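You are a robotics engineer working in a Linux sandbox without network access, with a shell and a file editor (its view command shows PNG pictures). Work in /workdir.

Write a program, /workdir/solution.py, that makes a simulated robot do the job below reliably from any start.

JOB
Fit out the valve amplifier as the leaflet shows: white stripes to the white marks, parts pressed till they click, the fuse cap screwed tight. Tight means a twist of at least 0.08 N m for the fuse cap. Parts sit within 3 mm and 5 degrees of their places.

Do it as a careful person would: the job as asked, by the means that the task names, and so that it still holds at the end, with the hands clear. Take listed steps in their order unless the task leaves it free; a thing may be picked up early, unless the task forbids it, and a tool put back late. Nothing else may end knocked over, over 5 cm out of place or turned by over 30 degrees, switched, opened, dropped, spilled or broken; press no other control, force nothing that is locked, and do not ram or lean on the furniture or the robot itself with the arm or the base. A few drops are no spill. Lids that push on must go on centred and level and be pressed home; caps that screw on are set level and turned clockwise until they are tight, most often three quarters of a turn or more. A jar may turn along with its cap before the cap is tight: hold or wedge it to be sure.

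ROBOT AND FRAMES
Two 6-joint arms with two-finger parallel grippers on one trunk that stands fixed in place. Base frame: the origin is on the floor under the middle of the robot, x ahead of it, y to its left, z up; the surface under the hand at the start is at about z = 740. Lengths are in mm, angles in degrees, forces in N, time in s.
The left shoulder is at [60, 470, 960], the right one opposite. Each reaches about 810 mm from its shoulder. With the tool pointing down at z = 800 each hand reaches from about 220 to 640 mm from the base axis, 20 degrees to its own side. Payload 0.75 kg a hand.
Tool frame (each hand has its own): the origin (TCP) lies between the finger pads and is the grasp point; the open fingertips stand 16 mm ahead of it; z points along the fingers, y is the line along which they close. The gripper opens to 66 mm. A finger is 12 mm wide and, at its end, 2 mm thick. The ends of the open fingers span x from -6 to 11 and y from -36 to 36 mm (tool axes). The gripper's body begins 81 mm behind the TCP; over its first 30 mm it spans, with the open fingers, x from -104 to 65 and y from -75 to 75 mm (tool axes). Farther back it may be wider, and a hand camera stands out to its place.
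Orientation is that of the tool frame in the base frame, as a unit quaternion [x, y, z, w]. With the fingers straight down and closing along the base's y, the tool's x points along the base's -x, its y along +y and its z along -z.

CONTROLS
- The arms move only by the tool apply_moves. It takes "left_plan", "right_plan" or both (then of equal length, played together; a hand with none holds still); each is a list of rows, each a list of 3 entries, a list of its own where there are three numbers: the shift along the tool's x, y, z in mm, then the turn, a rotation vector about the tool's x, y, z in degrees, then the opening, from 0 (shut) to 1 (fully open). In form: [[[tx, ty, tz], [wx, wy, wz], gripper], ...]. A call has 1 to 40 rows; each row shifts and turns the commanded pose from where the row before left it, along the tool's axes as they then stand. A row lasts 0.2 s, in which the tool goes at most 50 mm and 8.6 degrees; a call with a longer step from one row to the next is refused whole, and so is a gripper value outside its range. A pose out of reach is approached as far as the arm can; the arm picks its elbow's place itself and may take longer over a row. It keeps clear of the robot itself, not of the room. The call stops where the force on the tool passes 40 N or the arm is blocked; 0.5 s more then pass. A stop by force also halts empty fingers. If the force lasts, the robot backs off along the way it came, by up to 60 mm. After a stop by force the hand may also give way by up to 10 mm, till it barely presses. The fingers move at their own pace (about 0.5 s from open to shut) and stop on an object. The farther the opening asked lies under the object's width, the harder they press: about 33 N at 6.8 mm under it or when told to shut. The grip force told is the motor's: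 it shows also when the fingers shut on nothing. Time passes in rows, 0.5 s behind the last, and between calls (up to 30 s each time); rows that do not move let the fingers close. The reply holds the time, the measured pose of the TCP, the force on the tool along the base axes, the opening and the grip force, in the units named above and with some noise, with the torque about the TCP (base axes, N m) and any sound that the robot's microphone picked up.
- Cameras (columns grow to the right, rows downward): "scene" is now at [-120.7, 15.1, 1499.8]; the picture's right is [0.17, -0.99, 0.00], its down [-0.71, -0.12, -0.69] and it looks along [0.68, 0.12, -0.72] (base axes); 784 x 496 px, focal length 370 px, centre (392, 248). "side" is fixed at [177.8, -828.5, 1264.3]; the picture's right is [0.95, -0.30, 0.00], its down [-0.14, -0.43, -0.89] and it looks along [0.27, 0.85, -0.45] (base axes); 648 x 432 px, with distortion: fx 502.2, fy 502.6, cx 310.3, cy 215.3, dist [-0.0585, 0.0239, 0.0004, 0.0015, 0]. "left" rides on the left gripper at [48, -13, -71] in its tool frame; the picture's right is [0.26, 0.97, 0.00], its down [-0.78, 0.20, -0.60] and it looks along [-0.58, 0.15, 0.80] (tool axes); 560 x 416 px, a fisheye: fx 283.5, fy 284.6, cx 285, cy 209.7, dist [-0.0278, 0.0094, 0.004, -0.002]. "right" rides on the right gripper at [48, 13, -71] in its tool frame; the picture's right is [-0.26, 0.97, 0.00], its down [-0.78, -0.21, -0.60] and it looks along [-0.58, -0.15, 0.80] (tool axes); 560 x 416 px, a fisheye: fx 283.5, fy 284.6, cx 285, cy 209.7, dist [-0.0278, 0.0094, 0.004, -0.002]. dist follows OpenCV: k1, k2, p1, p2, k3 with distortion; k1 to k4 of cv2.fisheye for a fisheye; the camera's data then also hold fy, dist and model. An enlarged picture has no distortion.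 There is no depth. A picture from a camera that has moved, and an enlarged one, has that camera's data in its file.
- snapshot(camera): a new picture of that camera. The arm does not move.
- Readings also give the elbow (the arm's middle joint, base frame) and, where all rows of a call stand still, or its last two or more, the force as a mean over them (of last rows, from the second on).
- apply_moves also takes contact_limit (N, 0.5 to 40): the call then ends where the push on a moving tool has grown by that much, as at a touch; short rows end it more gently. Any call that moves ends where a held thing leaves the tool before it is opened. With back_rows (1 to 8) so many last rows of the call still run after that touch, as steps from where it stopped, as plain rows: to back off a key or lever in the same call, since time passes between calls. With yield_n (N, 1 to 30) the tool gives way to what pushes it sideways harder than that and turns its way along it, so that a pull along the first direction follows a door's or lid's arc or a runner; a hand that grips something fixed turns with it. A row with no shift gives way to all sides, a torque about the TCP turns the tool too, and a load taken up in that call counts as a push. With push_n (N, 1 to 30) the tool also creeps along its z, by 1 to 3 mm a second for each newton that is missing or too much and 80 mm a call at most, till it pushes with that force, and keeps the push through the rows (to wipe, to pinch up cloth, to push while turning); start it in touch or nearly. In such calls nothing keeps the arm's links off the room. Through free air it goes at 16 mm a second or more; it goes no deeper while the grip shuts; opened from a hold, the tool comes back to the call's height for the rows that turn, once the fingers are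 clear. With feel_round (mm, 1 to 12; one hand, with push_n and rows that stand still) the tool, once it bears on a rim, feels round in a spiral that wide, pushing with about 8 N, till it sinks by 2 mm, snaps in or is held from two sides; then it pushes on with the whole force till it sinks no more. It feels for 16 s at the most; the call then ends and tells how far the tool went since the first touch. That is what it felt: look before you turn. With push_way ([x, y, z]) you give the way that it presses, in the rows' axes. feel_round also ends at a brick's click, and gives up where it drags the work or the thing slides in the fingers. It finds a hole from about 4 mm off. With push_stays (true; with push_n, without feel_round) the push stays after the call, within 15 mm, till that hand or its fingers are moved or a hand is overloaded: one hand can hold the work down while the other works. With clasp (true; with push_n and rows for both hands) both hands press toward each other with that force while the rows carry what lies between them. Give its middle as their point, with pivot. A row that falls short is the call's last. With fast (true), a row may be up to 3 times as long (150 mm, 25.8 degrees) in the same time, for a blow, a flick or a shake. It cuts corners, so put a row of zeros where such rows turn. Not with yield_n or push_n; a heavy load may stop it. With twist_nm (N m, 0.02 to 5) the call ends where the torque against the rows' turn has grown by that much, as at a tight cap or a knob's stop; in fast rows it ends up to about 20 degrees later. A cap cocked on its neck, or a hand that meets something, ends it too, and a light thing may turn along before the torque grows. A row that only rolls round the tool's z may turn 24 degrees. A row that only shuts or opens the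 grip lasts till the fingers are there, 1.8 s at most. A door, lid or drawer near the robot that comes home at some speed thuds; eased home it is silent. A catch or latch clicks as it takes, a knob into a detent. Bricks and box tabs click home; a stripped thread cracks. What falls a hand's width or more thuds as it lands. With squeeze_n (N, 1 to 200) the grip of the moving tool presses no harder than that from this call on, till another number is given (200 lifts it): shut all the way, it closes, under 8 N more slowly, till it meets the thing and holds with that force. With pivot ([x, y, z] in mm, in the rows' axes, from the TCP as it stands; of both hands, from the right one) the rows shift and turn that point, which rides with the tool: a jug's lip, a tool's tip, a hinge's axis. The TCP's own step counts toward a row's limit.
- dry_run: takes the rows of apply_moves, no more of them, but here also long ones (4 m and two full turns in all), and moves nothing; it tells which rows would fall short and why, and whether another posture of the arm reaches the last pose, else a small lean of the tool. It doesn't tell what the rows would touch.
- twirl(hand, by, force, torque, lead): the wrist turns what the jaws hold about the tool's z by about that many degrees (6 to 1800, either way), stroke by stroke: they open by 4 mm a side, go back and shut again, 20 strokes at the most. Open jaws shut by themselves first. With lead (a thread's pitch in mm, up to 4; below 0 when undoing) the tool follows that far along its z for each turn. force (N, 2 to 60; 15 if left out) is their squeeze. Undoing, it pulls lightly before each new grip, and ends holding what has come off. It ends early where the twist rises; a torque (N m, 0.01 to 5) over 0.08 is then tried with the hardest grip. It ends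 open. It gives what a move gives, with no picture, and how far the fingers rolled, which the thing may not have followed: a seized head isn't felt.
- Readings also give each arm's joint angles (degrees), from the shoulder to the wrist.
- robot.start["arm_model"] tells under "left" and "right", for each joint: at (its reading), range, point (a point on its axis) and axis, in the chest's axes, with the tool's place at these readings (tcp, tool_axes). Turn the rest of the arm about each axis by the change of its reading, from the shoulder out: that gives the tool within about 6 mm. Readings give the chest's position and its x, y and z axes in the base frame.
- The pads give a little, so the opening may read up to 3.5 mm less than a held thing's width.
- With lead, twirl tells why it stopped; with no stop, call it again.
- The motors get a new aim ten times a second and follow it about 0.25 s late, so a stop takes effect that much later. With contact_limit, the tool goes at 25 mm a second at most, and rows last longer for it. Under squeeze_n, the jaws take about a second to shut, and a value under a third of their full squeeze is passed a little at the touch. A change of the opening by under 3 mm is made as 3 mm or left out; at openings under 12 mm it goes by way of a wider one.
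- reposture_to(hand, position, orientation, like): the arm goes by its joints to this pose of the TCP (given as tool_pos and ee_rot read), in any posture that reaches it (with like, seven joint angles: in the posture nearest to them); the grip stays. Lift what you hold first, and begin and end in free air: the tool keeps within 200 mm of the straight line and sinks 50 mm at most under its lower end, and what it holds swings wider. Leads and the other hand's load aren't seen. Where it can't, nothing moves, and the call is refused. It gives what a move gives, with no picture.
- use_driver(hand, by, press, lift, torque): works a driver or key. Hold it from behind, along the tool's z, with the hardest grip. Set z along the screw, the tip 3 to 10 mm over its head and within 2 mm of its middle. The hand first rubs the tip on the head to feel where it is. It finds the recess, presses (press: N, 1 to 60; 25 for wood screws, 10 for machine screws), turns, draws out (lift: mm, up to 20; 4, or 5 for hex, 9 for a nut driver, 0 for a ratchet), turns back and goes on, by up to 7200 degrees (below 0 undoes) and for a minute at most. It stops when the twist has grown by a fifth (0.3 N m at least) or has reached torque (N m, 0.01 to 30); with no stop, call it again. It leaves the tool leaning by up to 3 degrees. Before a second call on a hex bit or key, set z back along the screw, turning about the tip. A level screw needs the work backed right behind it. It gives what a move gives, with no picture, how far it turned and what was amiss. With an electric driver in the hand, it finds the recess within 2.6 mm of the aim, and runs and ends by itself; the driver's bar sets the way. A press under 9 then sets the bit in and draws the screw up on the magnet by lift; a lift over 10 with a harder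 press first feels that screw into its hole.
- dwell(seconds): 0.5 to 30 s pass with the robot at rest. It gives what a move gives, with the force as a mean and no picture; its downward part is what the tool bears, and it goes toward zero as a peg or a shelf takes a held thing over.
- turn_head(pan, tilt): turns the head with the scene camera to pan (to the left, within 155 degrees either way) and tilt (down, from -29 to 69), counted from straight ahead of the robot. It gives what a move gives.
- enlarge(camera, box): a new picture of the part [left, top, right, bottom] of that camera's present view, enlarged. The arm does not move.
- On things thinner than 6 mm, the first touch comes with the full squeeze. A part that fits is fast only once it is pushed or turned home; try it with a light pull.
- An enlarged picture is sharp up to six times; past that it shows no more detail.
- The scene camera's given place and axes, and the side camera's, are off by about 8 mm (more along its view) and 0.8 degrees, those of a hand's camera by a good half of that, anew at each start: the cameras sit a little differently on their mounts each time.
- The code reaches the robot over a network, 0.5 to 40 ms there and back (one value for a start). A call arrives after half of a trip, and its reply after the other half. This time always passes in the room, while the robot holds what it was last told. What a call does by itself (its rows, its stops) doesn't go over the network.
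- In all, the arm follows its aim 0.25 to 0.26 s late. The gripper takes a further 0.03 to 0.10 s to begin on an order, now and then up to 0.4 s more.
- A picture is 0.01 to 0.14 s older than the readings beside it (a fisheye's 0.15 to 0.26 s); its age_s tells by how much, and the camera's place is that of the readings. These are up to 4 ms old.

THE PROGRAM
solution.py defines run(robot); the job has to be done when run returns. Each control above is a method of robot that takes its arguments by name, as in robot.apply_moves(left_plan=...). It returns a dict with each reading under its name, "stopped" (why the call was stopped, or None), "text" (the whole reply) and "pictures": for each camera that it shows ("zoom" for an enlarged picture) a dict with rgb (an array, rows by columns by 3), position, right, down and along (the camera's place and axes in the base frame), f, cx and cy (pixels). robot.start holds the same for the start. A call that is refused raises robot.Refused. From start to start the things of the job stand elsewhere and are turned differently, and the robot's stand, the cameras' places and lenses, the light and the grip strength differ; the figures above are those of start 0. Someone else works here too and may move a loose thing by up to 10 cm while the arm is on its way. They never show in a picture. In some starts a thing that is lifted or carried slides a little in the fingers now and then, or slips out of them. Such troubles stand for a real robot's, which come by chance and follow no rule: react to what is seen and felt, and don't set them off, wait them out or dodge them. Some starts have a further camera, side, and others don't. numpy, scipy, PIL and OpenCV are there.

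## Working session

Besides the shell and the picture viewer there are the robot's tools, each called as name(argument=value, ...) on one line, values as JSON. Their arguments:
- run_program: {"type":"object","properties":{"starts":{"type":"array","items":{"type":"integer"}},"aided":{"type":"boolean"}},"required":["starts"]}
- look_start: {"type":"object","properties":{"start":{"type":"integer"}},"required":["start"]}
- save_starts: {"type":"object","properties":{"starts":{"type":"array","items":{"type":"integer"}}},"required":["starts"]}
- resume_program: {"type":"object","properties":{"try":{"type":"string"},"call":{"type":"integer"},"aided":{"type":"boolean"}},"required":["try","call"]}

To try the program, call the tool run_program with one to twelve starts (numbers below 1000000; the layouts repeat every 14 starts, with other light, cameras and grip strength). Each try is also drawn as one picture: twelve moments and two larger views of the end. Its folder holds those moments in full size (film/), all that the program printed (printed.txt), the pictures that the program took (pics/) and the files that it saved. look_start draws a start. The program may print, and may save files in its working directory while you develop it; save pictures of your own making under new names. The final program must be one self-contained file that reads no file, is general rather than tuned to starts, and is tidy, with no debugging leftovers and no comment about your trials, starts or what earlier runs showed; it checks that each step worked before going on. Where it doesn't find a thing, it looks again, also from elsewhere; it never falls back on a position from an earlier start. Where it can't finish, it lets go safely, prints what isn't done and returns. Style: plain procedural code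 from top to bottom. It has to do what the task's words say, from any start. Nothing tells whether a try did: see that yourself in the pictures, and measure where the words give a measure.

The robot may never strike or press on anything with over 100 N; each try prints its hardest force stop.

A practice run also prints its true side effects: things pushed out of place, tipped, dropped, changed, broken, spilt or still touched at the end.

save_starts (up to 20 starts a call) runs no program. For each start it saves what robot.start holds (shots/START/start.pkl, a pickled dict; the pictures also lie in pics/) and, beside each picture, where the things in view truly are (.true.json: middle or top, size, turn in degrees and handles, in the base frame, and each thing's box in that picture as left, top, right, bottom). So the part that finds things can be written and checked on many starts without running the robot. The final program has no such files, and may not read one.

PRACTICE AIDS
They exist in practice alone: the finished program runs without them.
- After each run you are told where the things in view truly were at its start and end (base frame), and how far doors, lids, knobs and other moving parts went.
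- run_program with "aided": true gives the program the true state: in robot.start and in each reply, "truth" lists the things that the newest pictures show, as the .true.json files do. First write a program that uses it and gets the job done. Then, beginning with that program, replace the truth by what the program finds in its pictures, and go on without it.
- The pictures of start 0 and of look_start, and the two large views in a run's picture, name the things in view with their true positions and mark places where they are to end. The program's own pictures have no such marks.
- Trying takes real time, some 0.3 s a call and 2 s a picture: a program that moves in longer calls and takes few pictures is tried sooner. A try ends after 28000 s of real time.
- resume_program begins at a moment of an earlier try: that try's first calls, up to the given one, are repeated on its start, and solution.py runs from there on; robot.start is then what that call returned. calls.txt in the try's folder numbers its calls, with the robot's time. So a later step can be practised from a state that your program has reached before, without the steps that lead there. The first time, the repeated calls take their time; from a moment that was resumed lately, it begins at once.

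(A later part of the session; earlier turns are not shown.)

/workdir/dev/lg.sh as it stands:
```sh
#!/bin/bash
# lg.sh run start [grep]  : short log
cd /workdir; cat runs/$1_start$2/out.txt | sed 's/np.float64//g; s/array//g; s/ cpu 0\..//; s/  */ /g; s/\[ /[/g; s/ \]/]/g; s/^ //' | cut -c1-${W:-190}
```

```bash
cd /workdir; cat src/80_fit.py src/90_run.py
```

```text
# ---------------------------------------------------------------------------------------------
# Fitting parts
# ---------------------------------------------------------------------------------------------
FEELING = np.vstack([np.zeros((3, 3)), ring_points(1, 0, 4)[[0, 2, 1, 3]], ring_points(1.8, 0, 5)])
TRIES = 3
TIGHT = 0.14        # N m


def loose(kind):
    """The loose parts of a kind; one that has fallen on the chassis comes first."""
    if not any(part.kind is kind for part in world.loose):
        search(kind)
    parts = [part for part in world.loose if part.kind is kind]
    return [part for part in parts if on_deck(kind, part.pose)] or parts


def take(job):
    """Get a part into a hand that can fit it: directly, by way of the other hand, or after setting it down anew."""
    seats = {hand: seat_grasps(hand, job) for hand in HANDS}
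    for detour in (7, 14, 22, 30):
        def choose(hand, part):
            if not upright(part):
                return picks_across(hand, part)
            moves = picks_to_move(hand, part) if job.kind is not FUSE else []
            for option in moves:
                option.cost += seats[hand][1].min(initial=5) + detour
            return picks_to_fit(hand, part, seats[hand]) + moves

        make_room(loose(job.kind), choose)
        option = pick_up(loose(job.kind), choose)
        passed = not upright(option.part) and pass_on(option.hand, job)
        hand = OTHER[option.hand] if passed else option.hand
        if option.fits or passed and job.kind in LONG + [FUSE]:
            return hand
        set_down(hand, job)
    raise Trouble(f"no hand can fit the {job.kind.name}")


def seat_view(camera, job):
    """A view of the chassis round a job's seat."""
    around = np.clip(job.pose[:3, 3] * [1, 1, 0] + ring_points(110, 0, 8), (-150, -100, 0), (150, 100, 0))
    return chassis_view(camera, world.chassis, np.vstack([around, ball(carry(job.pose, Z * (job.rims[0] + 30)), 25)]))


def chassis_fit(view, job):
    loads = [solid for hand, arm in arms.items() if arm.load for solid in placed(tool(hand), solids_of(arm.load))]
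    return fit([Record(**{**vars(view), "covers": view.covers + loads})], chassis_outline, world.chassis,
               freedom(world.chassis @ job.pose, (4, 4, 3), (1, 1, 1)), 4)


def chassis_seen(hand, job):
    """The chassis' pose as a hand's camera shows it round a job's seat."""
    found = chassis_fit(seat_view(hand, job), job)
    if found.score < 0.4:
        raise Trouble("the chassis is not where it was")
    return found.pose


def views_of_load(hand, job):
    """The chassis' pose, and views of the load over it from the hand and from the head that agree on that pose."""
    check_hold(hand)
    chassis, load = chassis_seen(hand, job), arms[hand].load
    views = [part_view(hand, load.kind, tool(hand) @ load.pose, 10), seat_view("scene", job)]
    found = chassis_fit(views[1], job)
    views[1].camera = chassis @ inv(found.pose) @ views[1].camera
    for view in views:
        view.covers += placed(chassis, CHASSIS_SOLIDS + bodies(world.fitted))
    return chassis, views[:1 + (found.score > 0.4)]


def line_up(hand, job):
    """Bring the load over its seat, and tell the seat's pose on the chassis, turned as suits the arm."""
    load = arms[hand].load
    if job.kind.pins:
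        find_stripe(hand, np.arange(-157.5, 180, 45), 2)
    spins = np.array([rz(spin) for spin in SPINS.get(job.kind, [0])])
    cost = seat_costs(hand, job, spins @ inv(load.pose))
    if not np.isfinite(cost.min()):
        load.tries = TRIES
        raise Trouble(f"the seat of the {job.kind.name} is out of reach")
    place = job.pose @ spins[cost.argmin()]
    park(OTHER[hand])
    travel(hand, posture(hand, world.chassis @ place @ shift(z=job.rims[0] + 16) @ inv(load.pose), 0), 2)
    return place


def height_over(hand, seat):
    return (inv(seat) @ tool(hand) @ arms[hand].load.pose)[2, 3]


def bear_down(hand, seat, height, force=0):
    """Move the load down its seat's axis to a height, pressing with a force on top of that."""
    load = arms[hand].load
    path = line(hand, seat @ shift(z=height_over(hand, seat)) @ inv(load.pose), seat @ shift(z=height) @ inv(load.pose), 2)
    pushes = [jacobian(hand, q, load.pose[:3, 3])[:, :3] @ (-force * seat[:3, 2]) for q in path]
    play({hand: rows_along(hand, path, pushes)})
    return height_over(hand, seat)


def sinks_past(hand, seat, rim):
    """Lower the load gently along the seat's axis; tell whether it goes past the height of a rim."""
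    load = arms[hand].load
    above = seat @ shift(z=rim + 3.5) @ inv(load.pose)
    straight(hand, above, 5)
    settle_at(hand, above, load.pose[:3, 3], 0.5, 4)
    return any(bear_down(hand, seat, rim - 3.5, force) < rim - 2 for force in (0, 2, 4))


def pass_rim(hand, job, place, rim):
    """Get the load past a rim, measuring it anew after each miss; tell the seat's pose."""
    load = arms[hand].load
    for offset in FEELING:
        chassis, views = views_of_load(hand, job)
        pose, score = load_seen(hand, views)
        if score < 0.25:
            raise Trouble(f"the {load.kind.name} is not to be seen in the hand")
        shifted, load.pose = differs(load.kind, pose, load.pose, 12, 10), pose
        if shifted:
            raise Trouble(f"the {load.kind.name} has shifted in the hand")
        seat = chassis @ place @ shift(*offset)
        if sinks_past(hand, seat, rim):
            chassis, views = views_of_load(hand, job)
            pose, score = load_seen(hand, views)
            miss = inv(chassis @ place) @ tool(hand) @ pose
            if score > 0.25 and norm(miss[:2, 3]) < 4 and miss[2, 3] < rim and angle(miss[:3, 2], Z) < 12:
                return seat @ rz(-heading(miss[:3, 0]) * (load.kind in KNOBS))
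        straight(hand, seat @ shift(z=rim + 12) @ inv(load.pose), 4, 2)
    raise Trouble(f"the {load.kind.name} does not go into its seat")


def press_home(hand, job, seat, forces):
    """Press the load into its seat, harder and harder, till it clicks or, if it has no click, is down."""
    height = bear_down(hand, seat, job.stop - 2)
    for force in forces:
        if "snap" in state.heard or height < job.stop + (-6 if job.clicks else 1):
            break
        height = bear_down(hand, seat, max(height - 5, job.stop - 4), force)
    bear_down(hand, seat, height - 0.5, 5 * job.clicks)


def press_on_top(job):
    """Press a part that stands in its seat home with shut fingertips."""
    rows, holds = grasps([job.kind.height], range(-36, 37, 6), range(0, 360, 15), [TIP[2]])
    poses = world.chassis @ job.pose @ shift(z=8) @ holds
    best = {hand: best_pose(hand, poses, (rows[:, 1] / 12) ** 2, 0, [lifted(35), lifted(-10)]) for hand in HANDS}
    hand = min(HANDS, key=lambda hand: best[hand][1])
    if best[hand][1] > 40:
        raise Trouble(f"the top of the {job.kind.name} is out of reach")
    park(OTHER[hand])
    grip(hand, 0)
    travel(hand, posture(hand, shift(z=35) @ poses[best[hand][0]], 0), 2)
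    seat, hold = chassis_seen(hand, job) @ job.pose, holds[best[hand][0]]
    straight(hand, seat @ shift(z=job.stop + 10) @ hold, 6)
    settle_at(hand, seat @ shift(z=job.stop + 10) @ hold, TIP)
    arms[hand].load = Record(pose=inv(hold))
    try:
        press_home(hand, job, seat, (8, 14, 20, 25, 29) if job.clicks else (5,))
    finally:
        arms[hand].load = None
    withdraw(hand)
    return hand


def seat_error(camera, job):
    """How far above its seat the camera shows a fitted part; infinite if it doesn't show it there."""
    T = world.chassis @ job.pose @ shift(z=job.stop)
    view = part_view(camera, job.kind, T, 45)
    view.covers += placed(world.chassis, CHASSIS_SOLIDS + [solid for other in world.fitted if other is not job
                                                           for solid in solids_of(other)])
    found = fit([view], job.kind.outline, T, freedom(T, (1.5, 1.5, 4), (1, 1, 0)), 4)
    return (inv(T) @ found.pose)[2, 3] if found.score > 0.3 else np.inf


def seat_part(hand, job):
    """Put the load into its seat, press it in and let go."""
    load = arms[hand].load
    load.tries += 1
    place = line_up(hand, job)
    state.heard = ""
    for rim in job.rims:
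        seat = pass_rim(hand, job, place, rim)
    world.fitted.append(job)
    try:
        press_home(hand, job, seat, (5, 10, 15, 20, 25) if job.clicks else (4,))
    finally:
        arms[hand].load = None
        map_room()
    grip(hand, load.width + 10)
    withdraw(hand)


def fit_part(job):
    """Fit a part and make sure that it is home: by its click, or if it has none, by the look of it."""
    hand = next((hand for hand in HANDS if arms[hand].load), None)
    if job not in world.fitted:
        hand = hand or take(job)
        seat_part(hand, job)
    for _ in range(3):
        if job.clicks and "snap" in state.heard:
            return
        error = seat_error(hand, job) if hand else np.inf
        if error > 3.5:
            park(*HANDS)
            error = min(error, seat_error("scene", job))
        if error < 3.5 and not job.clicks:
            return
        if error > 10:
            world.fitted.remove(job)
            raise Trouble(f"the {job.kind.name} is not in its seat")
        hand = press_on_top(job)
    raise Trouble(f"the {job.kind.name} does not go home")


def tighten(job):
    """Screw the cap down, stroke by stroke, till two strokes running end at a twist that makes it tight."""
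    holds = np.array([job.pose @ shift(z=19) @ rz(-turn) @ DOWN @ shift(*-PAD) for turn in np.arange(0, 360, 7.5)])
    hand = min(HANDS, key=lambda hand: np.median(strain(posture(hand, world.chassis @ holds))))

    def stroke(chassis):
        path = posture(hand, chassis @ holds, 0)
        path = np.roll(path, -np.nan_to_num(np.abs(path[:, 5] + 146 * SIDE[hand]), nan=360).argmin(), 0)[:40]
        if np.isnan(path).any():
            raise Trouble("the fuse cap is out of reach")
        return path

    park(OTHER[hand])
    arms[hand].opening = 40
    travel(hand, stroke(shift(z=40) @ world.chassis)[0], 2)
    path, stops = stroke(chassis_seen(hand, job)), 0
    start = forward(hand, path[0])
    straight(hand, start, 6)
    for _ in range(8):
        follow({hand: paced(hand, [joints(hand), path[0]], spin=8.2)})
        settle_at(hand, start, PAD, 1, 3)
        if grip(hand, 0, 28) < 2 * CAP.radius - 6:
            raise Trouble("the fuse cap is not on its holder")
        stops = stops + 1 if play({hand: rows_along(hand, path[1:])}, twist_nm=TIGHT) else 0
        grip(hand, 38)
        if stops == 2:
            return withdraw(hand)
    raise Trouble("the fuse cap does not get tight")


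# ---------------------------------------------------------------------------------------------
# The job, in the leaflet's order: the part, its place, the height of its foot when it is home
# and the heights above that at which it has to pass a rim.
# ---------------------------------------------------------------------------------------------
STEPS = ([(COVER, TRANSFORMER, 0, (51, 40)), (FUSE, FUSE_HOLDER, 0, (20,)), (CAP, FUSE_HOLDER, 12, (20,))]
         + [(CAPACITOR, place, 0, (12,)) for place in CLAMPS]
         + [(SMALL, socket[:2], 12.7, (10,)) for socket in SOCKETS[:2]] + [(BROWN, SOCKETS[4][:2], 17, (14,))]
         + [(SCREEN, socket[:2], 0, (69, 13)) for socket in SOCKETS[:2]]
         + [(LARGE, socket[:2], 17, (14,)) for socket in SOCKETS[2:4]]
         + [(kind, SHAFTS[i], 3, (13,)) for kind, i in ((BLACK_KNOB, 1), (GREY_KNOB, 0), (GREY_KNOB, 2))])
JOBS = [Record(kind=kind, pose=shift(*place, z), rims=rims, stop=6 * (kind is CAP), clicks=kind not in (COVER, FUSE, CAP))
        for kind, place, z, rims in STEPS]


def get_bearings():
    for attempt in range(3):
        try:
            calibrate()
            return survey()
        except Exception as trouble:
            print(f"Trouble: {trouble}.")
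            follow({hand: paced(hand, [joints(hand), HOME[hand]]) for hand in HANDS})
    raise Trouble("the chassis and its trays are not to be seen")


def clear_the_way(goal):
    """Move the parts that the chassis would push along."""
    stand, way = (hull(np.vstack([carry(T, FOOTPRINT + z * Z) for T in poses for z in (50, -50)]))
                  for poses in ([world.chassis], [world.chassis, goal]))
    for part in list(world.loose):
        points = carry(part.pose, part.kind.points)
        if gap(points, [way]) < min(8, gap(points, [stand]) - 4) and best_pick([part], picks_to_move):
            set_down(pick_up([part], picks_to_move).hand, keep_off=[way])


def draw_up(tolerance):
    """Bring the chassis to where the hands can work on it, if it is farther off than that."""
    goal = chassis_goal()
    if way_to_go(world.chassis, goal) > tolerance:
        clear_hands()
        clear_the_way(goal)
        slide_chassis(goal)
        survey()


def clear_hands(keep=False):
    """Take the hands off whatever they are at and park them; they may keep a part that is ready to be fitted."""
    for hand, arm in arms.items():
        if not arm.load or arm.width < max(arm.load.width - 6, 1):
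            arm.load = None
            grip(hand, arm.width + 12)
    for hand, arm in sorted(arms.items(), key=lambda item: item[1].load is not None):
        for _ in range(3):
            if clearance(arm_points(hand, joints(hand), arm.width, arm.load)[None])[0] < 12:
                withdraw(hand, 35)
        if arm.load and not (keep and 0 < arm.load.tries < TRIES):
            set_down(hand)
        park(hand)


def persist(step, *arguments):
    """Do a step; after a trouble, clear the hands, look everything over and try again."""
    for attempt in range(8):
        try:
            if attempt:
                clear_hands(keep=True)
                moved = check_chassis()
                survey()
                if moved > 30 and step is not draw_up:
                    draw_up(60)
            return step(*arguments)
        except Exception as trouble:
            print(f"Trouble: {trouble}.")
    raise Trouble("a step failed again and again")


def run(robot):
    undone = [f"the {job.kind.name} is not fitted" for job in JOBS]
    undone.insert(3, "the fuse cap is not screwed tight")
    try:
        begin(robot)
        get_bearings()
        persist(draw_up, 30)
        for job in JOBS:
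            for step in [fit_part] + [tighten] * (job.kind is CAP):
                persist(step, job)
                undone.pop(0)
    except Exception as trouble:
        print(f"Giving up: {trouble}.")
    for _ in range(3):
        try:
            clear_hands()
            break
        except Exception as trouble:
            print(f"Trouble: {trouble}.")
    print("Not done: " + "; ".join(undone) + "." if undone else "The amplifier is fitted out.")
```

```bash
cd /workdir; cat src/50_find.py
```

```text
# ---------------------------------------------------------------------------------------------
# Finding the parts
# ---------------------------------------------------------------------------------------------
def plan_view(views, low, high, parts=(), scale=4 / 3):
    """Pictures taken from one place, joined and redrawn as a camera there sees the table that looks straight down;
    low and high are the corners (x, y) and scale the pixels to a millimetre. Known things are covered up."""
    width, height = np.round((np.array(high) - low) * scale).astype(int)
    xs, ys = low[0] + (np.arange(width) + 0.5) / scale, high[1] - (np.arange(height) + 0.5) / scale
    total, weights = np.zeros((height, width, 3), np.float32), np.zeros((height, width), np.float32)
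    for view in views:
        for rows in np.array_split(np.arange(height), 12):
            pixels = project(view, np.stack(np.meshgrid(xs, ys[rows], [LYING]), -1)[:, :, 0])
            weight = np.clip(np.minimum(pixels, view.size - pixels).min(-1) / 20, 1e-4, 1)
            total[rows] += sample(view.raw, pixels) * weight[..., None]
            weights[rows] += weight
    total /= weights[..., None]
    eye = view.camera[:3, 3]
    plan = view_of({"rgb": total, "f": scale * (eye[2] - LYING), "cx": (eye[0] - low[0]) * scale,
                    "cy": (high[1] - eye[1]) * scale}, frame(eye) @ rx(180))
    body, *features = chassis_solids()
    plan.free, plan.covers = (weights > 0.05).astype(np.float32), [body]
    cover_up(plan, view.robot + features + bodies(parts))
    return plan


def cover_up(plan, solids, left=0):
    """Leave the solids' places in a plan view out of the search: wholly, or with some left, for edges only."""
    covered = np.zeros(plan.free.shape, np.uint8)
    for solid in solids:
        if (solid.points[:, 2] < plan.camera[2, 3] - 20).all():
            corners = cv2.convexHull(np.round(project(plan, solid.points)).astype(np.int32))
            cv2.fillConvexPoly(covered, corners, 1)
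            cv2.polylines(covered, [corners], True, 1, 4)
    plan.free[covered > 0] *= left


def soft(value, zero, one):
    return np.clip((value - zero) / (one - zero), 0, 1)


def disc(radius):
    return cv2.getStructuringElement(cv2.MORPH_ELLIPSE, (2 * radius + 1, 2 * radius + 1))


def colours(view):
    """For each colour that the parts have, how much (0 to 1) each pixel is of it."""
    if "colours" not in view.maps:
        r, g, b = np.log(view.rgb + 8).transpose(2, 0, 1)
        light = view.rgb.mean(2) / TABLE_GREY
        green, blue = soft(g - np.maximum(r, b), 0.06, 0.17), soft(b - np.maximum(r, g), 0.25, 0.5)
        plain = soft(np.maximum(np.maximum(r, g), b) - np.minimum(np.minimum(r, g), b), 0.45, 0.28)
        grey = plain * (1 - green)
        smooth = cv2.GaussianBlur(g, (0, 0), 2)
        shaded = soft(np.hypot(*np.gradient(smooth)), 0.002, 0.007)
        view.maps["colours"] = {
            "blue": blue, "yellow": soft(np.minimum(r, g) - b, 0.6, 0.9) * soft(r - g, 0.55, 0.4),
            "rust": soft(r - g, 0.35, 0.6) * soft(g - b, 0, 0.18), "dark": soft(light, 0.75, 0.5) * grey,
            "grey": grey * soft(light, 0.3, 0.5), "glass": plain * soft(light, 1.15, 0.85) * soft(light, 0.25, 0.4),
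            "shaded": cv2.blur(shaded, (5, 5)), "pale": grey * soft(light, 1.2, 1.45), "green": green}
    return view.maps["colours"]


def paint_points(kind, T, eye):
    """For each of the part's colours, points in its middle that should show it."""
    across = unit(np.cross(T[:3, 2], eye - T[:3, 3]))
    return [(colour, np.array([T[:3, 3] + z * T[:3, 2] + s * half * across
                               for z in np.linspace(z0, z1, 5) for s in (-1, 0, 1)]))
            for colour, z0, z1, half in kind.paint]


def paint_score(plan, kind, T):
    score = 1
    for colour, points in paint_points(kind, T, plan.camera[:3, 3]):
        pixels = project(plan, points)
        seen = inside(plan, pixels) & (sample(plan.free, pixels) > 0.1)
        score *= 0.1 + 0.9 * (sample(colours(plan)[colour], pixels) @ seen) / max(seen.sum(), 5)
    return score ** (1 / len(kind.paint))


def resting(kind, stance, x, y, yaw):
    """The pose of a part on a mat whose middle is over x, y."""
    if stance == "lying":
        return shift(x, y, MAT + 0.95 * kind.radius) @ rz(yaw) @ ry(90) @ shift(z=-kind.height / 2)
    T = shift(x, y, MAT + 1.15 * kind.pins) @ rz(yaw)
    return flipped(kind, T) if stance == "inverted" else T


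def flipped(kind, T):
    return T @ shift(z=kind.height) @ ry(180)


def yaws_of(kind, stance):
    """The turns about the vertical in which a part at rest looks different."""
    if stance == "lying" or kind is COVER:
        return range(0, 180 if kind in (COVER, SCREEN, FUSE) else 360, 10)
    return range(0, 360, 20) if kind in KNOBS and stance == "standing" else [0]


def slid_sum(layers, cells, weights, rows, columns, border):
    """The weighted sum of the layers' values at the cells, for every shift in rows and columns."""
    total = np.zeros((len(rows), len(columns)), np.float32)
    for layer, (i, j), weight in zip(layers, np.clip(cells, -border, border) + border, weights):
        total += weight * layer[rows[0] + j:rows[-1] + 1 + j, columns[0] + i:columns[-1] + 1 + i]
    return total


def rough_places(plan, kind, stance, count, cell=4, border=60):
    """The likeliest poses of a part in a plan view, by sliding its outline and colours over it."""
    eye = plan.camera[:3, 3]
    shrink = lambda image: np.pad(cv2.blur(image, (cell, cell))[cell // 2::cell, cell // 2::cell], border)
    free = shrink(np.floor(plan.free))
    edges = np.pad(edge_maps(plan, cell), [(0, 0)] + [(border - 1, border - 1)] * 2) * free + 0.1 * (1 - free)
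    paints = {colour: shrink(colours(plan)[colour] * np.ceil(plan.free)) for colour, *_ in kind.paint}
    height, width = np.array(edges.shape[1:]) - 2 * border
    blocks = lambda n: np.array_split(np.arange(n), int(n * cell / max(0.22 * plan.f, 55)) + 1)
    yaws = yaws_of(kind, stance)
    score = np.zeros((len(yaws), height, width), np.float32)
    whole = Record(**{**vars(plan), "free": None, "covers": [], "size": plan.size + 2000, "centre": plan.centre + 1000})
    level = carry(resting(kind, stance, 0, 0, 0), Z * kind.height / 2)[2]
    for rows, columns in itertools.product(blocks(height), blocks(width)):
        pixel = np.array([columns.mean(), rows.mean()]) * cell + cell // 2
        around = np.s_[rows[0] + border - 15:rows[-1] + border + 15, columns[0] + border - 15:columns[-1] + border + 15]
        if any((layer[around] > 0.4).sum() < 3 for layer in paints.values()):
            continue
        for k, yaw in enumerate(yaws):
            T = resting(kind, stance, *on_level(plan, pixel, level)[:2], yaw)
            to_cells = lambda pixels: np.round((pixels - pixel) / cell).astype(int)
            traced = trace(whole, kind.outline, T, np.zeros((1, 6)))
            edge = slid_sum([edges[i] for i in edge_layers(traced)], to_cells(traced.pixels - 1000),
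                            traced.weight / traced.weight.sum(), rows, columns, border)
            for colour, points in paint_points(kind, T, eye):
                edge = edge * (0.1 + slid_sum([paints[colour]] * 15, to_cells(project(plan, points)), [0.06] * 15,
                                              rows, columns, border)) ** (1 / len(kind.paint))
            score[k, rows[0]:rows[-1] + 1, columns[0]:columns[-1] + 1] = edge
    places = []
    for _ in range(count):
        k, j, i = np.unravel_index(score.argmax(), score.shape)
        if score[k, j, i] > 0.02:
            x, y, _ = on_level(plan, np.array([i, j]) * cell + cell // 2, level)
            places.append(resting(kind, stance, x, y, yaws[k]))
        alike = np.arange(k - 3, k + 4) % len(yaws) if kind in LONG + [COVER] else slice(None)
        score[alike, max(j - 4, 0):j + 5, max(i - 4, 0):i + 5] = -1
    return places


def middle_of(kind, T):
    return carry(T, Z * kind.height / 2)


def leeway(kind, stance, T, slide, rise, swing=7):
    """How a part at rest may differ from the pose T."""
    middle = middle_of(kind, T)
    if stance == "lying":
        return freedom(frame(middle) @ rz(heading(T[:3, 2])), (slide, slide, rise), (0, 6, swing))
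    lean = 5 if kind.pins else 2 if kind is COVER else 0.7
    return freedom(frame(middle), (slide, slide, rise), (lean, lean, swing * (len(yaws_of(kind, stance)) > 1)))


def floor_under(point):
    return MAT if any((np.abs(carry(inv(T), point)[:2]) < (160, 140)).all() for T in world.trays) else TABLE


def on_deck(kind, T):
    return (np.abs(carry(inv(world.chassis), middle_of(kind, T))[:2]) < (148, 98)).all()


def matched(view, kind, stance, T, tries=0, slide=4, rise=None):
    """The part as it fits a view near T, with scores of 0 to 1 for its edges alone and with its colours."""
    found = fit([view], kind.outline, T, leeway(kind, stance, T, slide, rise or 1.2 + 1.3 * (stance == "lying")), tries)
    whole = kind.outline(carry(inv(found.pose), view.camera[:3, 3]))[:, 9].sum()
    edges = min(found.score, found.support / (0.6 * whole))
    return Record(kind=kind, stance=stance, pose=found.pose, edges=edges, score=edges * paint_score(view, kind, found.pose))


def on_its_floor(plan, kind, T):
    """The pose T, which is meant for a mat, moved along the line of sight to what the part rests on."""
    ray = middle_of(kind, T) - plan.camera[:3, 3]
    high, low = (shift(*ray * (floor - MAT) / ray[2]) @ T for floor in (DECK, floor_under(middle_of(kind, T))))
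    return high if on_deck(kind, high) else low


def solids_of(part):
    return placed(part.pose, part.kind.solids)


def bodies(parts):
    return [solids_of(part)[0] for part in parts]


def overlaps(part, solids):
    axis = carry(part.pose, np.outer(np.linspace(0.15, 0.85, 6) * part.kind.height, Z))
    return any(depth_outside(solid, axis).min() < 0.3 * part.kind.radius for solid in solids)


def near_stand(kind, T):
    return norm(world.stands[kind is FUSE][:, :2] - T[:2, 3], axis=1).min() < 4 + kind.radius


def candidates(plan, kind, stances, count):
    """Parts of a kind that the plan view may show."""
    found = []
    for stance in stances:
        places = [on_its_floor(plan, kind, T) for T in rough_places(plan, kind, stance, count)]
        if stance == "standing" and kind.pins:
            places = [T for T in places if near_stand(kind, T)]
        quick = sorted([(matched(plan, kind, stance, T), T) for T in places], key=lambda pair: -pair[0].score)
        found += [part for part, _ in quick]
        found += [matched(plan, kind, stance, T, 4) for part, T in quick[:count // 2] if part.score > 0.1]
    return found


def likeliest(found, wanted, others):
    """The best candidates, so many of each kind, that overlap neither each other, nor some other parts, nor the
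    chassis. One counts for less where a hand has failed to find its like."""
    taken, wanted, kept = chassis_solids() + bodies(others), list(wanted), []
    failures = lambda part: sum(other.kind is part.kind and overlaps(part, bodies([other])) for other in world.refuted)
    found = [Record(**{**vars(part), "score": part.score * 0.55 ** failures(part)}) for part in found]
    for part in sorted(found, key=lambda part: -part.score):
        if part.kind in wanted and part.score > 0.2 and not overlaps(part, taken + bodies(kept)):
            wanted.remove(part.kind)
            kept.append(part)
    return kept


def is_clear(part):
    """Whether a part's score is one that chance doesn't give."""
    return part.score > (0.38 if part.kind in LONG else 0.55) or part.edges > 0.7 and part.score > 0.35


def patches(mask):
    """The pixels of a mask's largest patches, the largest first."""
    _, labels, sizes, _ = cv2.connectedComponentsWithStats(mask.astype(np.uint8))
    return [np.argwhere(labels == 1 + i)[:, ::-1] for i in np.argsort(-sizes[1:, 4])[:6]]


def squared(points):
    """The four poses of the level rectangle round some points."""
    (x, y), _, turn = cv2.minAreaRect(points[:, :2].astype(np.float32))
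    return [shift(x, y, points[0, 2]) @ rz(turn + quarter) for quarter in (0, 90, 180, 270)]


def find_trays(plan):
    """The two trays and their ring stands."""
    mat = cv2.morphologyEx((colours(plan)["green"] > 0.5).astype(np.uint8), cv2.MORPH_OPEN, disc(9))
    mat = cv2.morphologyEx(mat, cv2.MORPH_CLOSE, disc(16))
    left = np.arange(len(mat))[:, None] < project(plan, world.chassis[:3, 3])[1]
    trays = []
    for half, stands, guesses in ((left, STANDS, world.trays[:1]), (~left, FUSE_STAND, world.trays[1:])):
        guesses += [T for patch in patches(mat * half)[:1] for T in squared(on_level(plan, patch[::7], MAT))]
        if not guesses:
            raise Trouble("a tray is not in view")
        edges = tray_edges(stands)
        found = [fit([plan], lambda eye: edges, T, freedom(T, (6, 6, 0), (0, 0, 2))) for T in guesses]
        trays.append(max(found, key=lambda f: f.support).pose)
    world.trays, world.stands, world.tray_solids = trays, [], []
    for T, stands in zip(trays, (STANDS, FUSE_STAND)):
        world.stands.append(carry(T, [(x, y, 0) for x, y, *_ in stands]))
        solids = placed(T, TRAY_SOLIDS + [drum(r, 0, h, (x, y)) for x, y, r, _, h in stands])
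        world.tray_solids += solids
        cover_up(plan, solids[1:5] + solids[5:] * (stands is STANDS), 0.4)


def bench():
    """The span (in y) of the table that the trays and what lies between them take up."""
    edges = np.vstack([carry(T, TRAY_SOLIDS[0].points) for T in world.trays])[:, 1]
    return edges.min(), edges.max()


def find_leaflet(plan):
    """The leaflet, which stands at the back of the table."""
    pale = cv2.erode(cv2.morphologyEx(colours(plan)["pale"], cv2.MORPH_CLOSE, disc(2)), disc(4))
    pages = [on_level(plan, patch[::5], TABLE) for patch in patches(pale > 0.5) if len(patch) > 900]
    pages, world.backdrop = [page for page in pages if page[:, 0].min() > 680], []
    if pages:
        paper = np.vstack(pages)
        world.backdrop = [hull(np.vstack([paper + offset for offset in ([-6, 0, 0], [150, 0, 0], [150, 0, 300], [54, 0, 300])]))]
        cover_up(plan, [hull(np.vstack([paper + 15 * X, paper + [150, 0, 1]]))])


def find_parts(plan, wanted, former=()):
    """The loose parts (so many of each kind) in a plan view: first those that show clearly in their usual stances,
    then the best of the rest, in any stance or as they were seen before."""
    parts, wanted, doubtful = [], list(wanted), []
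    for kind in [kind for kind in SEARCH_ORDER if kind in wanted]:
        found = candidates(plan, kind, STANCES[kind][0], 6 + 3 * wanted.count(kind))
        if kind is FUSE:        # it hardly shows, but its stand does
            found = [matched(plan, FUSE, "standing", resting(FUSE, "standing", *world.stands[1][0, :2], 0), 0, 1)]
            found[0].score += 0.45 * inside(plan, project(plan, found[0].pose[:3, 3]))
        doubtful += found
        for part in filter(is_clear, likeliest(found, wanted, parts)):
            cover_up(plan, bodies([part]))
            wanted.remove(kind)
            parts.append(part)
    for kind in set(wanted):
        doubtful += candidates(plan, kind, sum(STANCES[kind], []), 9)
    low, high = bench()
    doubtful = [part for part in doubtful if low - 20 < middle_of(part.kind, part.pose)[1] < high + 20]
    doubtful += [Record(**{**vars(part), "score": 0.33}) for part in former]
    return parts + likeliest(doubtful, wanted, parts)
```

```bash
cd /workdir; cat dev/tr.py; W=220 sh dev/lg.sh 036 154 | awk '/#14[0-9] /,/#20[3-5] /' | head -80
```

```text
traced('check_chassis',lambda r:(round(r,1),d6(world.chassis)))
traced('choose_handles',lambda r,g:r and [(h,carry(o.hold,PAD).round(),int(acos(-o.hold[2,2])),round(float(o.cost),1)) for h,o in r.items()])
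def hs(H): return 'z%.0f t%.0f turn%.0f'%(carry(H,PAD)[2],atan2(H[2,0],-H[2,2]),heading(H[:3,1]))
traced('pick_up',lambda o,*a:(o.part.kind.name,o.hand,hs(o.hold),'cost %.1f'%o.cost,o.fits,o.part.pose[:3,3],'q',joints(o.hand)))
traced('close_on',lambda r,h,k,T,w:(r,arms[h].width))
traced('plan_handover',lambda o,*a:o and (hs(o.hold),'cost %.1f'%o.cost,o.pose[:3,3]))
traced('stripe_turn',lambda r,s,*a:(round(float(wrap(r[0])),1),int(r[1]),[(round(float(np.nanmax(np.r_[x,0])),2),int(wrap(TURNS[np.nan_to_num(x).argmax()]))) for x in s]))
traced('end_is_closed',lambda r,view,T:(r,np.ptp(np.percentile(np.log(sample(view.rgb,project(view,carry(T,np.vstack([ring_points(r,76,24) for r in (3,6,9,12,14)])))).mean(-1)+10),(5,95)))))
traced('bear_down',lambda r,h,seat,*a:(d6(inv(seat)@tool(h)@arms[h].load.pose),'F',force(h),'w',arms[h].width))
traced('line_up',lambda r,h,job:(hs(inv(arms[h].load.pose)),'q',joints(h)))
traced('set_down',lambda r,*a,**k:world.loose[-1].pose[:3,3]); traced('drag',lambda r,g:(d6(world.chassis),[arms[h].width for h in HANDS]))
traced('press_home',lambda r,*a:state.heard); traced('press_on_top'); traced('find_stripe',lambda r,*a:r); traced('seat_error',lambda r,*a:r); traced('search'); traced('make_room'); traced('roll_aside',lambda r,p,w:w)
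traced('tighten',lambda r,j:state.reading['right_wrist_torque']+state.reading['left_wrist_torque'])
_fit_part,_seat_part,_tighten,_play=fit_part,seat_part,tighten,play
def fit_part(job):
    log('======== JOB',JOBS.index(job),job.kind.name); checkpoint('job %d'%JOBS.index(job)); DEV.job=job
    return _fit_part(job)
def seat_part(hand,job):
    checkpoint('taken'); r=_seat_part(hand,job); true_offset(job.kind,job.pose,'END'); return r
def tighten(job):
    checkpoint('tighten'); r=_tighten(job); true_offset(job.kind,job.pose,'TIGHT'); return r
def play(plans,*a,**k):
    r=_play(plans,*a,**k)
    if 'twist_nm' in k: log('  stroke',r,[(arms[h].width,joints(h)[5].round(),state.reading[h+'_wrist_torque']) for h in plans])
    return r
_load_seen,_views_of_load,_sinks_past=load_seen,views_of_load,sinks_past
def views_of_load(hand,job):
    c,v=_views_of_load(hand,job); DEV.seat=c@job.pose; return c,v
def load_seen(hand,views):
    p=_load_seen(hand,views)
    r=p; p=r[0]
    if sys._getframe(1).f_code.co_name=='pass_rim':
        m=inv(DEV.seat)@tool(hand)@p; log('  twist %.1f'%heading(m[:3,0])) if arms[hand].load.kind in KNOBS else 0; log('  LOAD views',len(views),'foot',m[:3,3],'lean',np.degrees(m[:2,2]),'change',d6(inv(arms[hand].load.pose)@p))
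    return r
traced('sinks_past',lambda r,*a:r); traced('lies_as_it_did',lambda r,h:(r,round(arms[h].load.score,2),hs(inv(arms[h].load.pose)))); traced('find_load',lambda r,h:hs(inv(arms[h].load.pose))); traced('look_down',lambda r,*a:bool(r))
_look_closely,_matched=look_closely,matched
def matched(view,*a):
    r=_matched(view,*a)
    if hasattr(view,'id'): DEV.found.append(r)
    return r
def look_closely(hand,part):
    DEV.found=[]; T0=part.pose
    try: return _look_closely(hand,part)
    finally: log('look_closely v%d'%DEV.views,part.kind.name,part.stance,' '.join('%d/%d%s'%(100*b.edges,100*b.score,b.stance[0]) for b in sorted(DEV.found,key=lambda b:-b.score)[:3]),'moved',(middle_of(part.kind,part.pose)-middle_of(part.kind,T0)).round(),int(angle(T0[:3,2],part.pose[:3,2])))
_stripe_signs=stripe_signs
def stripe_signs(view,kind,T):
    dump(dict(T=T,kind=kind,covers=view.covers),'v/%03d_stripe.pkl'%view.id); return _stripe_signs(view,kind,T)
_run=run
@session
def run(robot): _run(robot)
def go_on(ck,last=99,tight=False):
    @session
    def run(robot):
        resume(robot,'/workdir/runs/'+ck)
        if tight: persist(tighten,JOBS[2])
        for job in JOBS[:last+1]:
            if job in world.fitted: continue
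            persist(fit_part,job)
            if job.kind is CAP: persist(tighten,job)
        clear_hands()
    return run
_drag_play=play
def play(plans,*a,**k):
    f=sys._getframe(1)
    if f.f_code.co_name=='drag': log('  drag pulls',f.f_locals['pulls'][:,:2].ravel(),'F',force('left'),force('right'),[arms[h].width for h in HANDS],d6(world.chassis)[[0,1,5]])
    return _drag_play(plans,*a,**k)
232.8 #140 fit v53 right fuse_in_stand score 0.69 sup 67 moved [1.6 -0.1 -1.8 0. 0. 0.]
232.8 #140 look_closely v53 fuse standing 45/88s moved [2. -1. -1.] 0
237.3 #143 close_on ['right', (6.0)] (True, 5.0)
239.3 #144 pick_up [] ('fuse', 'right', 'z31 t-36 turn45', 'cost 5.8', True, ([557. , -169.8, 746.6]), 'q', ([42.9, 56. , 53.3, -37.5, 73.4, 99.8]))
245.9 #148 DROPPED fuse 3 [([524.0, -197.0, 751.0], -31, 90)]
245.9 #148 TROUBLE dropped on purpose in ['run', 'limited', 'fit_part', 'fit_part', 'take', 'dropping']
245.9 #148 PRINT Trouble: dropped on purpose.
247.8 #151 fit v54 scene check_chassis score 0.88 sup 501 moved [-0. -0. -0. -0. -0. 0.]
247.8 #151 check_chassis [] ((0.0), ([345.8, 58.8, 788. , 0. , 0. , 91.]))
247.8 #157 survey 13s 14 of 14 capacit/l92(532,-228) capacit/l84(568,-190) fuse ca/s86(657,-212) black k/s78(319,-231) brown-b/l58(730,528) large v/l58(658,273) large v/l56(605,325) screen/l70(498,373) screen/l58(304,271
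247.8 #157 ======== JOB 1 fuse
247.8 #157 CHECKPOINT job 1
247.8 #157 make_room [] 
268.4 #160 look_closely v62 fuse lying 51/34l 50/30l moved [2. 2. 1.] 2
274.4 #163 close_on ['left', (6.0)] (False, 0.0)
276.4 #165 TROUBLE the grasp on the fuse missed in ['fit_part', 'fit_part', 'take', 'dropping', 'pick_up']
276.4 #165 PRINT Trouble: the grasp on the fuse missed.
282.3 #169 fit v63 scene check_chassis score 0.88 sup 501 moved [-0. -0. -0. 0. 0. -0.]
282.3 #169 check_chassis [] ((0.0), ([345.8, 58.8, 788. , 0. , 0. , 91.]))
282.3 #175 survey 12s 14 of 14 capacit/l92(532,-228) capacit/l84(568,-190) fuse ca/s85(657,-212) black k/s78(319,-231) brown-b/l57(731,529) large v/l58(658,273) large v/l56(605,325) screen/l70(498,373) screen/l57(304,271
282.3 #175 ======== JOB 1 fuse
282.3 #175 CHECKPOINT job 1
282.3 #175 make_room [] 
300.2 #177 look_closely v70 fuse lying 58/58l 57/57l moved [-1. -1. 6.] 171
307.5 #183 close_on ['right', (6.0)] (False, 0.0)
309.8 #185 TROUBLE the grasp on the fuse missed in ['fit_part', 'fit_part', 'take', 'dropping', 'pick_up']
309.8 #185 PRINT Trouble: the grasp on the fuse missed.
315.4 #189 fit v71 scene check_chassis score 0.87 sup 500 moved [0. -0. -0. -0. -0. 0.]
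315.4 #189 check_chassis [] ((0.0), ([345.8, 58.8, 788. , 0. , 0. , 91.]))
315.4 #195 survey 13s 14 of 14 capacit/l92(532,-229) capacit/l84(568,-190) fuse ca/s85(657,-212) black k/s78(319,-231) brown-b/l58(730,528) large v/l58(658,273) large v/l56(605,325) screen/l70(498,373) screen/l58(304,271
315.4 #195 ======== JOB 1 fuse
315.4 #195 CHECKPOINT job 1
315.4 #195 make_room [] 
334.8 #197 look_closely v78 fuse lying 55/55l 54/54l moved [-0. -1. 4.] 2
339.5 #200 close_on ['right', (6.0)] (False, 0.0)
341.6 #202 TROUBLE the grasp on the fuse missed in ['fit_part', 'fit_part', 'take', 'dropping', 'pick_up']
341.6 #202 PRINT Trouble: the grasp on the fuse missed.
341.6 #202 TROUBLE failed in ['_run_module_as_main', '_run_code', '<module>', 'run', 'run', 'limited']
341.6 #202 FAILED fuse
347.0 #205 ======== JOB 2 fuse cap
```

```bash
cd /workdir; W=600 sh dev/lg.sh 036 154 | grep -E "survey" | sed -n 3,7p | grep -o "fuse/[^ ]*"; python dev/sv.py 036:154:62,70,78 036:156:0 w=520 c=3; W=300 sh dev/lg.sh 036 156 | awk '/#161 /,/#22[3-5] /' | grep -v -E "check_chassis|PRINT|CHECKP" | sed 's/survey.*\(fuse\/[^ ]*\).*/\1/'; W=600 sh dev/lg.sh 036 156 | grep -E "survey" | grep -o "fuse/[^ ]*"; for s in 154 155 156 157 158 159 160 161 164 166; do sh dev/lg.sh 036 $s | grep -E "DROPPED fuse [0-9]"; done
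```

```text
fuse/s88(555,-169)
fuse/l61(391,46)
fuse/l60(517,-200)
fuse/l60(516,-200)
fuse/l59(524,-206)
255.9 #161 DROPPED fuse 2 [([521.0, -192.0, 751.0], -68, 90)]
255.9 #161 TROUBLE dropped on purpose in ['run', 'limited', 'fit_part', 'fit_part', 'take', 'dropping']
257.8 #170 survey 12s 14 of 14 capacit/l77(676,-178) capacit/l74(608,-258) fuse ca/s88(520,-337) black k/s80(494,-253) brown-b/l49(760,421) large v/l67(602,407) large v/l60(549,217) screen/l71(374,270) screen/l67(419,361) small v/l70(692,342) small v/l68(539,421) grey kn/s80(279,-265) grey kn/s78(42
257.8 #170 ======== JOB 1 fuse
257.8 #170 make_room [] 
276.9 #172 look_closely v66 fuse lying 61/61l 61/61l moved [-2. 0. 6.] 8
281.6 #175 close_on ['right', (6.0)] (False, 0.0)
283.6 #177 TROUBLE the grasp on the fuse missed in ['fit_part', 'fit_part', 'take', 'dropping', 'pick_up']
288.8 #187 survey 14s 14 of 14 capacit/l78(676,-178) capacit/l73(608,-258) fuse ca/s88(520,-337) black k/s80(494,-253) brown-b/l49(746,414) large v/l69(607,410) large v/l61(546,216) screen/l71(374,270) screen/l67(419,361) small v/l69(692,342) small v/l69(538,421) grey kn/s80(279,-265) grey kn/s78(42
288.8 #187 ======== JOB 1 fuse
288.8 #187 make_room [] 
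309.4 #189 look_closely v74 fuse lying 60/60l 60/60l moved [-1. 0. 5.] 10
314.0 #192 close_on ['right', (6.0)] (True, 4.8)
315.7 #193 pick_up [] ('fuse', 'right', 'z10 t-90 turn90', 'cost 2.1', False, ([503.2, -195.2, 752.2]), 'q', ([32.7, 38.7, 84.4, -3.8, 43.6, 13.2]))
315.7 #193 plan_handover ['right'] ('z31 t-0 turn90', 'cost 2.2', ([411.2, 31.3, 1098.8]))
319.4 #195 fit v75 right load_seen score 0.45 sup 14 moved [-1.9 0.4 1.7 -0.2 3.7 0.1]
319.4 #195 lies_as_it_did ['right'] (True, (0.45), 'z11 t-94 turn90')
323.3 #197 fit v76 left hand_over score 0.49 sup 18 moved [4.1 -1.4 1.4 1.1 -0. 0.]
327.8 #201 TEXT apply_moves stopped in row 1 (right hand): the held thing left the tool; the commanded pose is now the measured one stopped in row 1 (right hand): the held thing left the tool; the commanded pose is now the measured one
329.7 #202 TROUBLE a move was stopped (stopped in row 1 (right hand): the held thing left the tool; the commanded pose is now the measured one) in ['close_on', 'grip', 'play', 'play', 'play']
329.7 #203 TEXT apply_moves None heard: thud, thud
339.4 #213 survey 14s 14 of 14 capacit/l75(676,-178) capacit/l73(608,-258) fuse ca/s88(520,-337) black k/s80(494,-253) brown-b/l50(766,425) large v/l70(607,410) large v/l60(546,216) screen/l71(374,270) screen/l68(419,361) small v/l69(538,421) small v/l69(692,342) grey kn/s80(279,-265) grey kn/s78(42
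339.4 #213 ======== JOB 1 fuse
339.4 #213 make_room [] 
361.4 #215 look_closely v84 fuse lying 55/55l 51/51l moved [-0. 1. 6.] 6
367.4 #219 close_on ['left', (6.0)] (False, 0.0)
369.5 #221 TROUBLE the grasp on the fuse missed in ['fit_part', 'fit_part', 'take', 'dropping', 'pick_up']
369.5 #221 TROUBLE failed in ['_run_module_as_main', '_run_code', '<module>', 'run', 'run', 'limited']
369.5 #221 FAILED fuse
375.3 #224 ======== JOB 2 fuse cap
fuse/s88(553,-179)
fuse/s86(553,-179)
fuse/s86(553,-179)
fuse/l74(505,-197)
fuse/l73(504,-195)
fuse/l72(408,180)
fuse/l72(410,179)
fuse/l71(410,179)
fuse/l72(410,179)
fuse/l72(410,179)
fuse/l71(410,179)
245.9 #148 DROPPED fuse 3 [([524.0, -197.0, 751.0], -31, 90)]
296.5 #170 DROPPED fuse 4 [([544.0, -227.0, 751.0], -112, 90)]
255.9 #161 DROPPED fuse 2 [([521.0, -192.0, 751.0], -68, 90)]
288.1 #164 DROPPED fuse 2 [([555.0, -206.0, 764.0], -92, 0)]
329.4 #215 DROPPED fuse 4 [([537.0, -196.0, 751.0], -178, 90)]
305.4 #197 DROPPED fuse 2 [([540.0, -186.0, 764.0], -97, 0)]
316.3 #189 DROPPED fuse 4 [([518.0, -166.0, 751.0], -131, 90)]
308.9 #193 DROPPED fuse 3 [([490.0, -199.0, 751.0], -88, 90)]
249.0 #152 DROPPED fuse 3 [([528.0, -171.0, 751.0], -137, 90)]
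266.5 #155 DROPPED fuse 2 [([570.0, -176.0, 764.0], -81, 0)]
```

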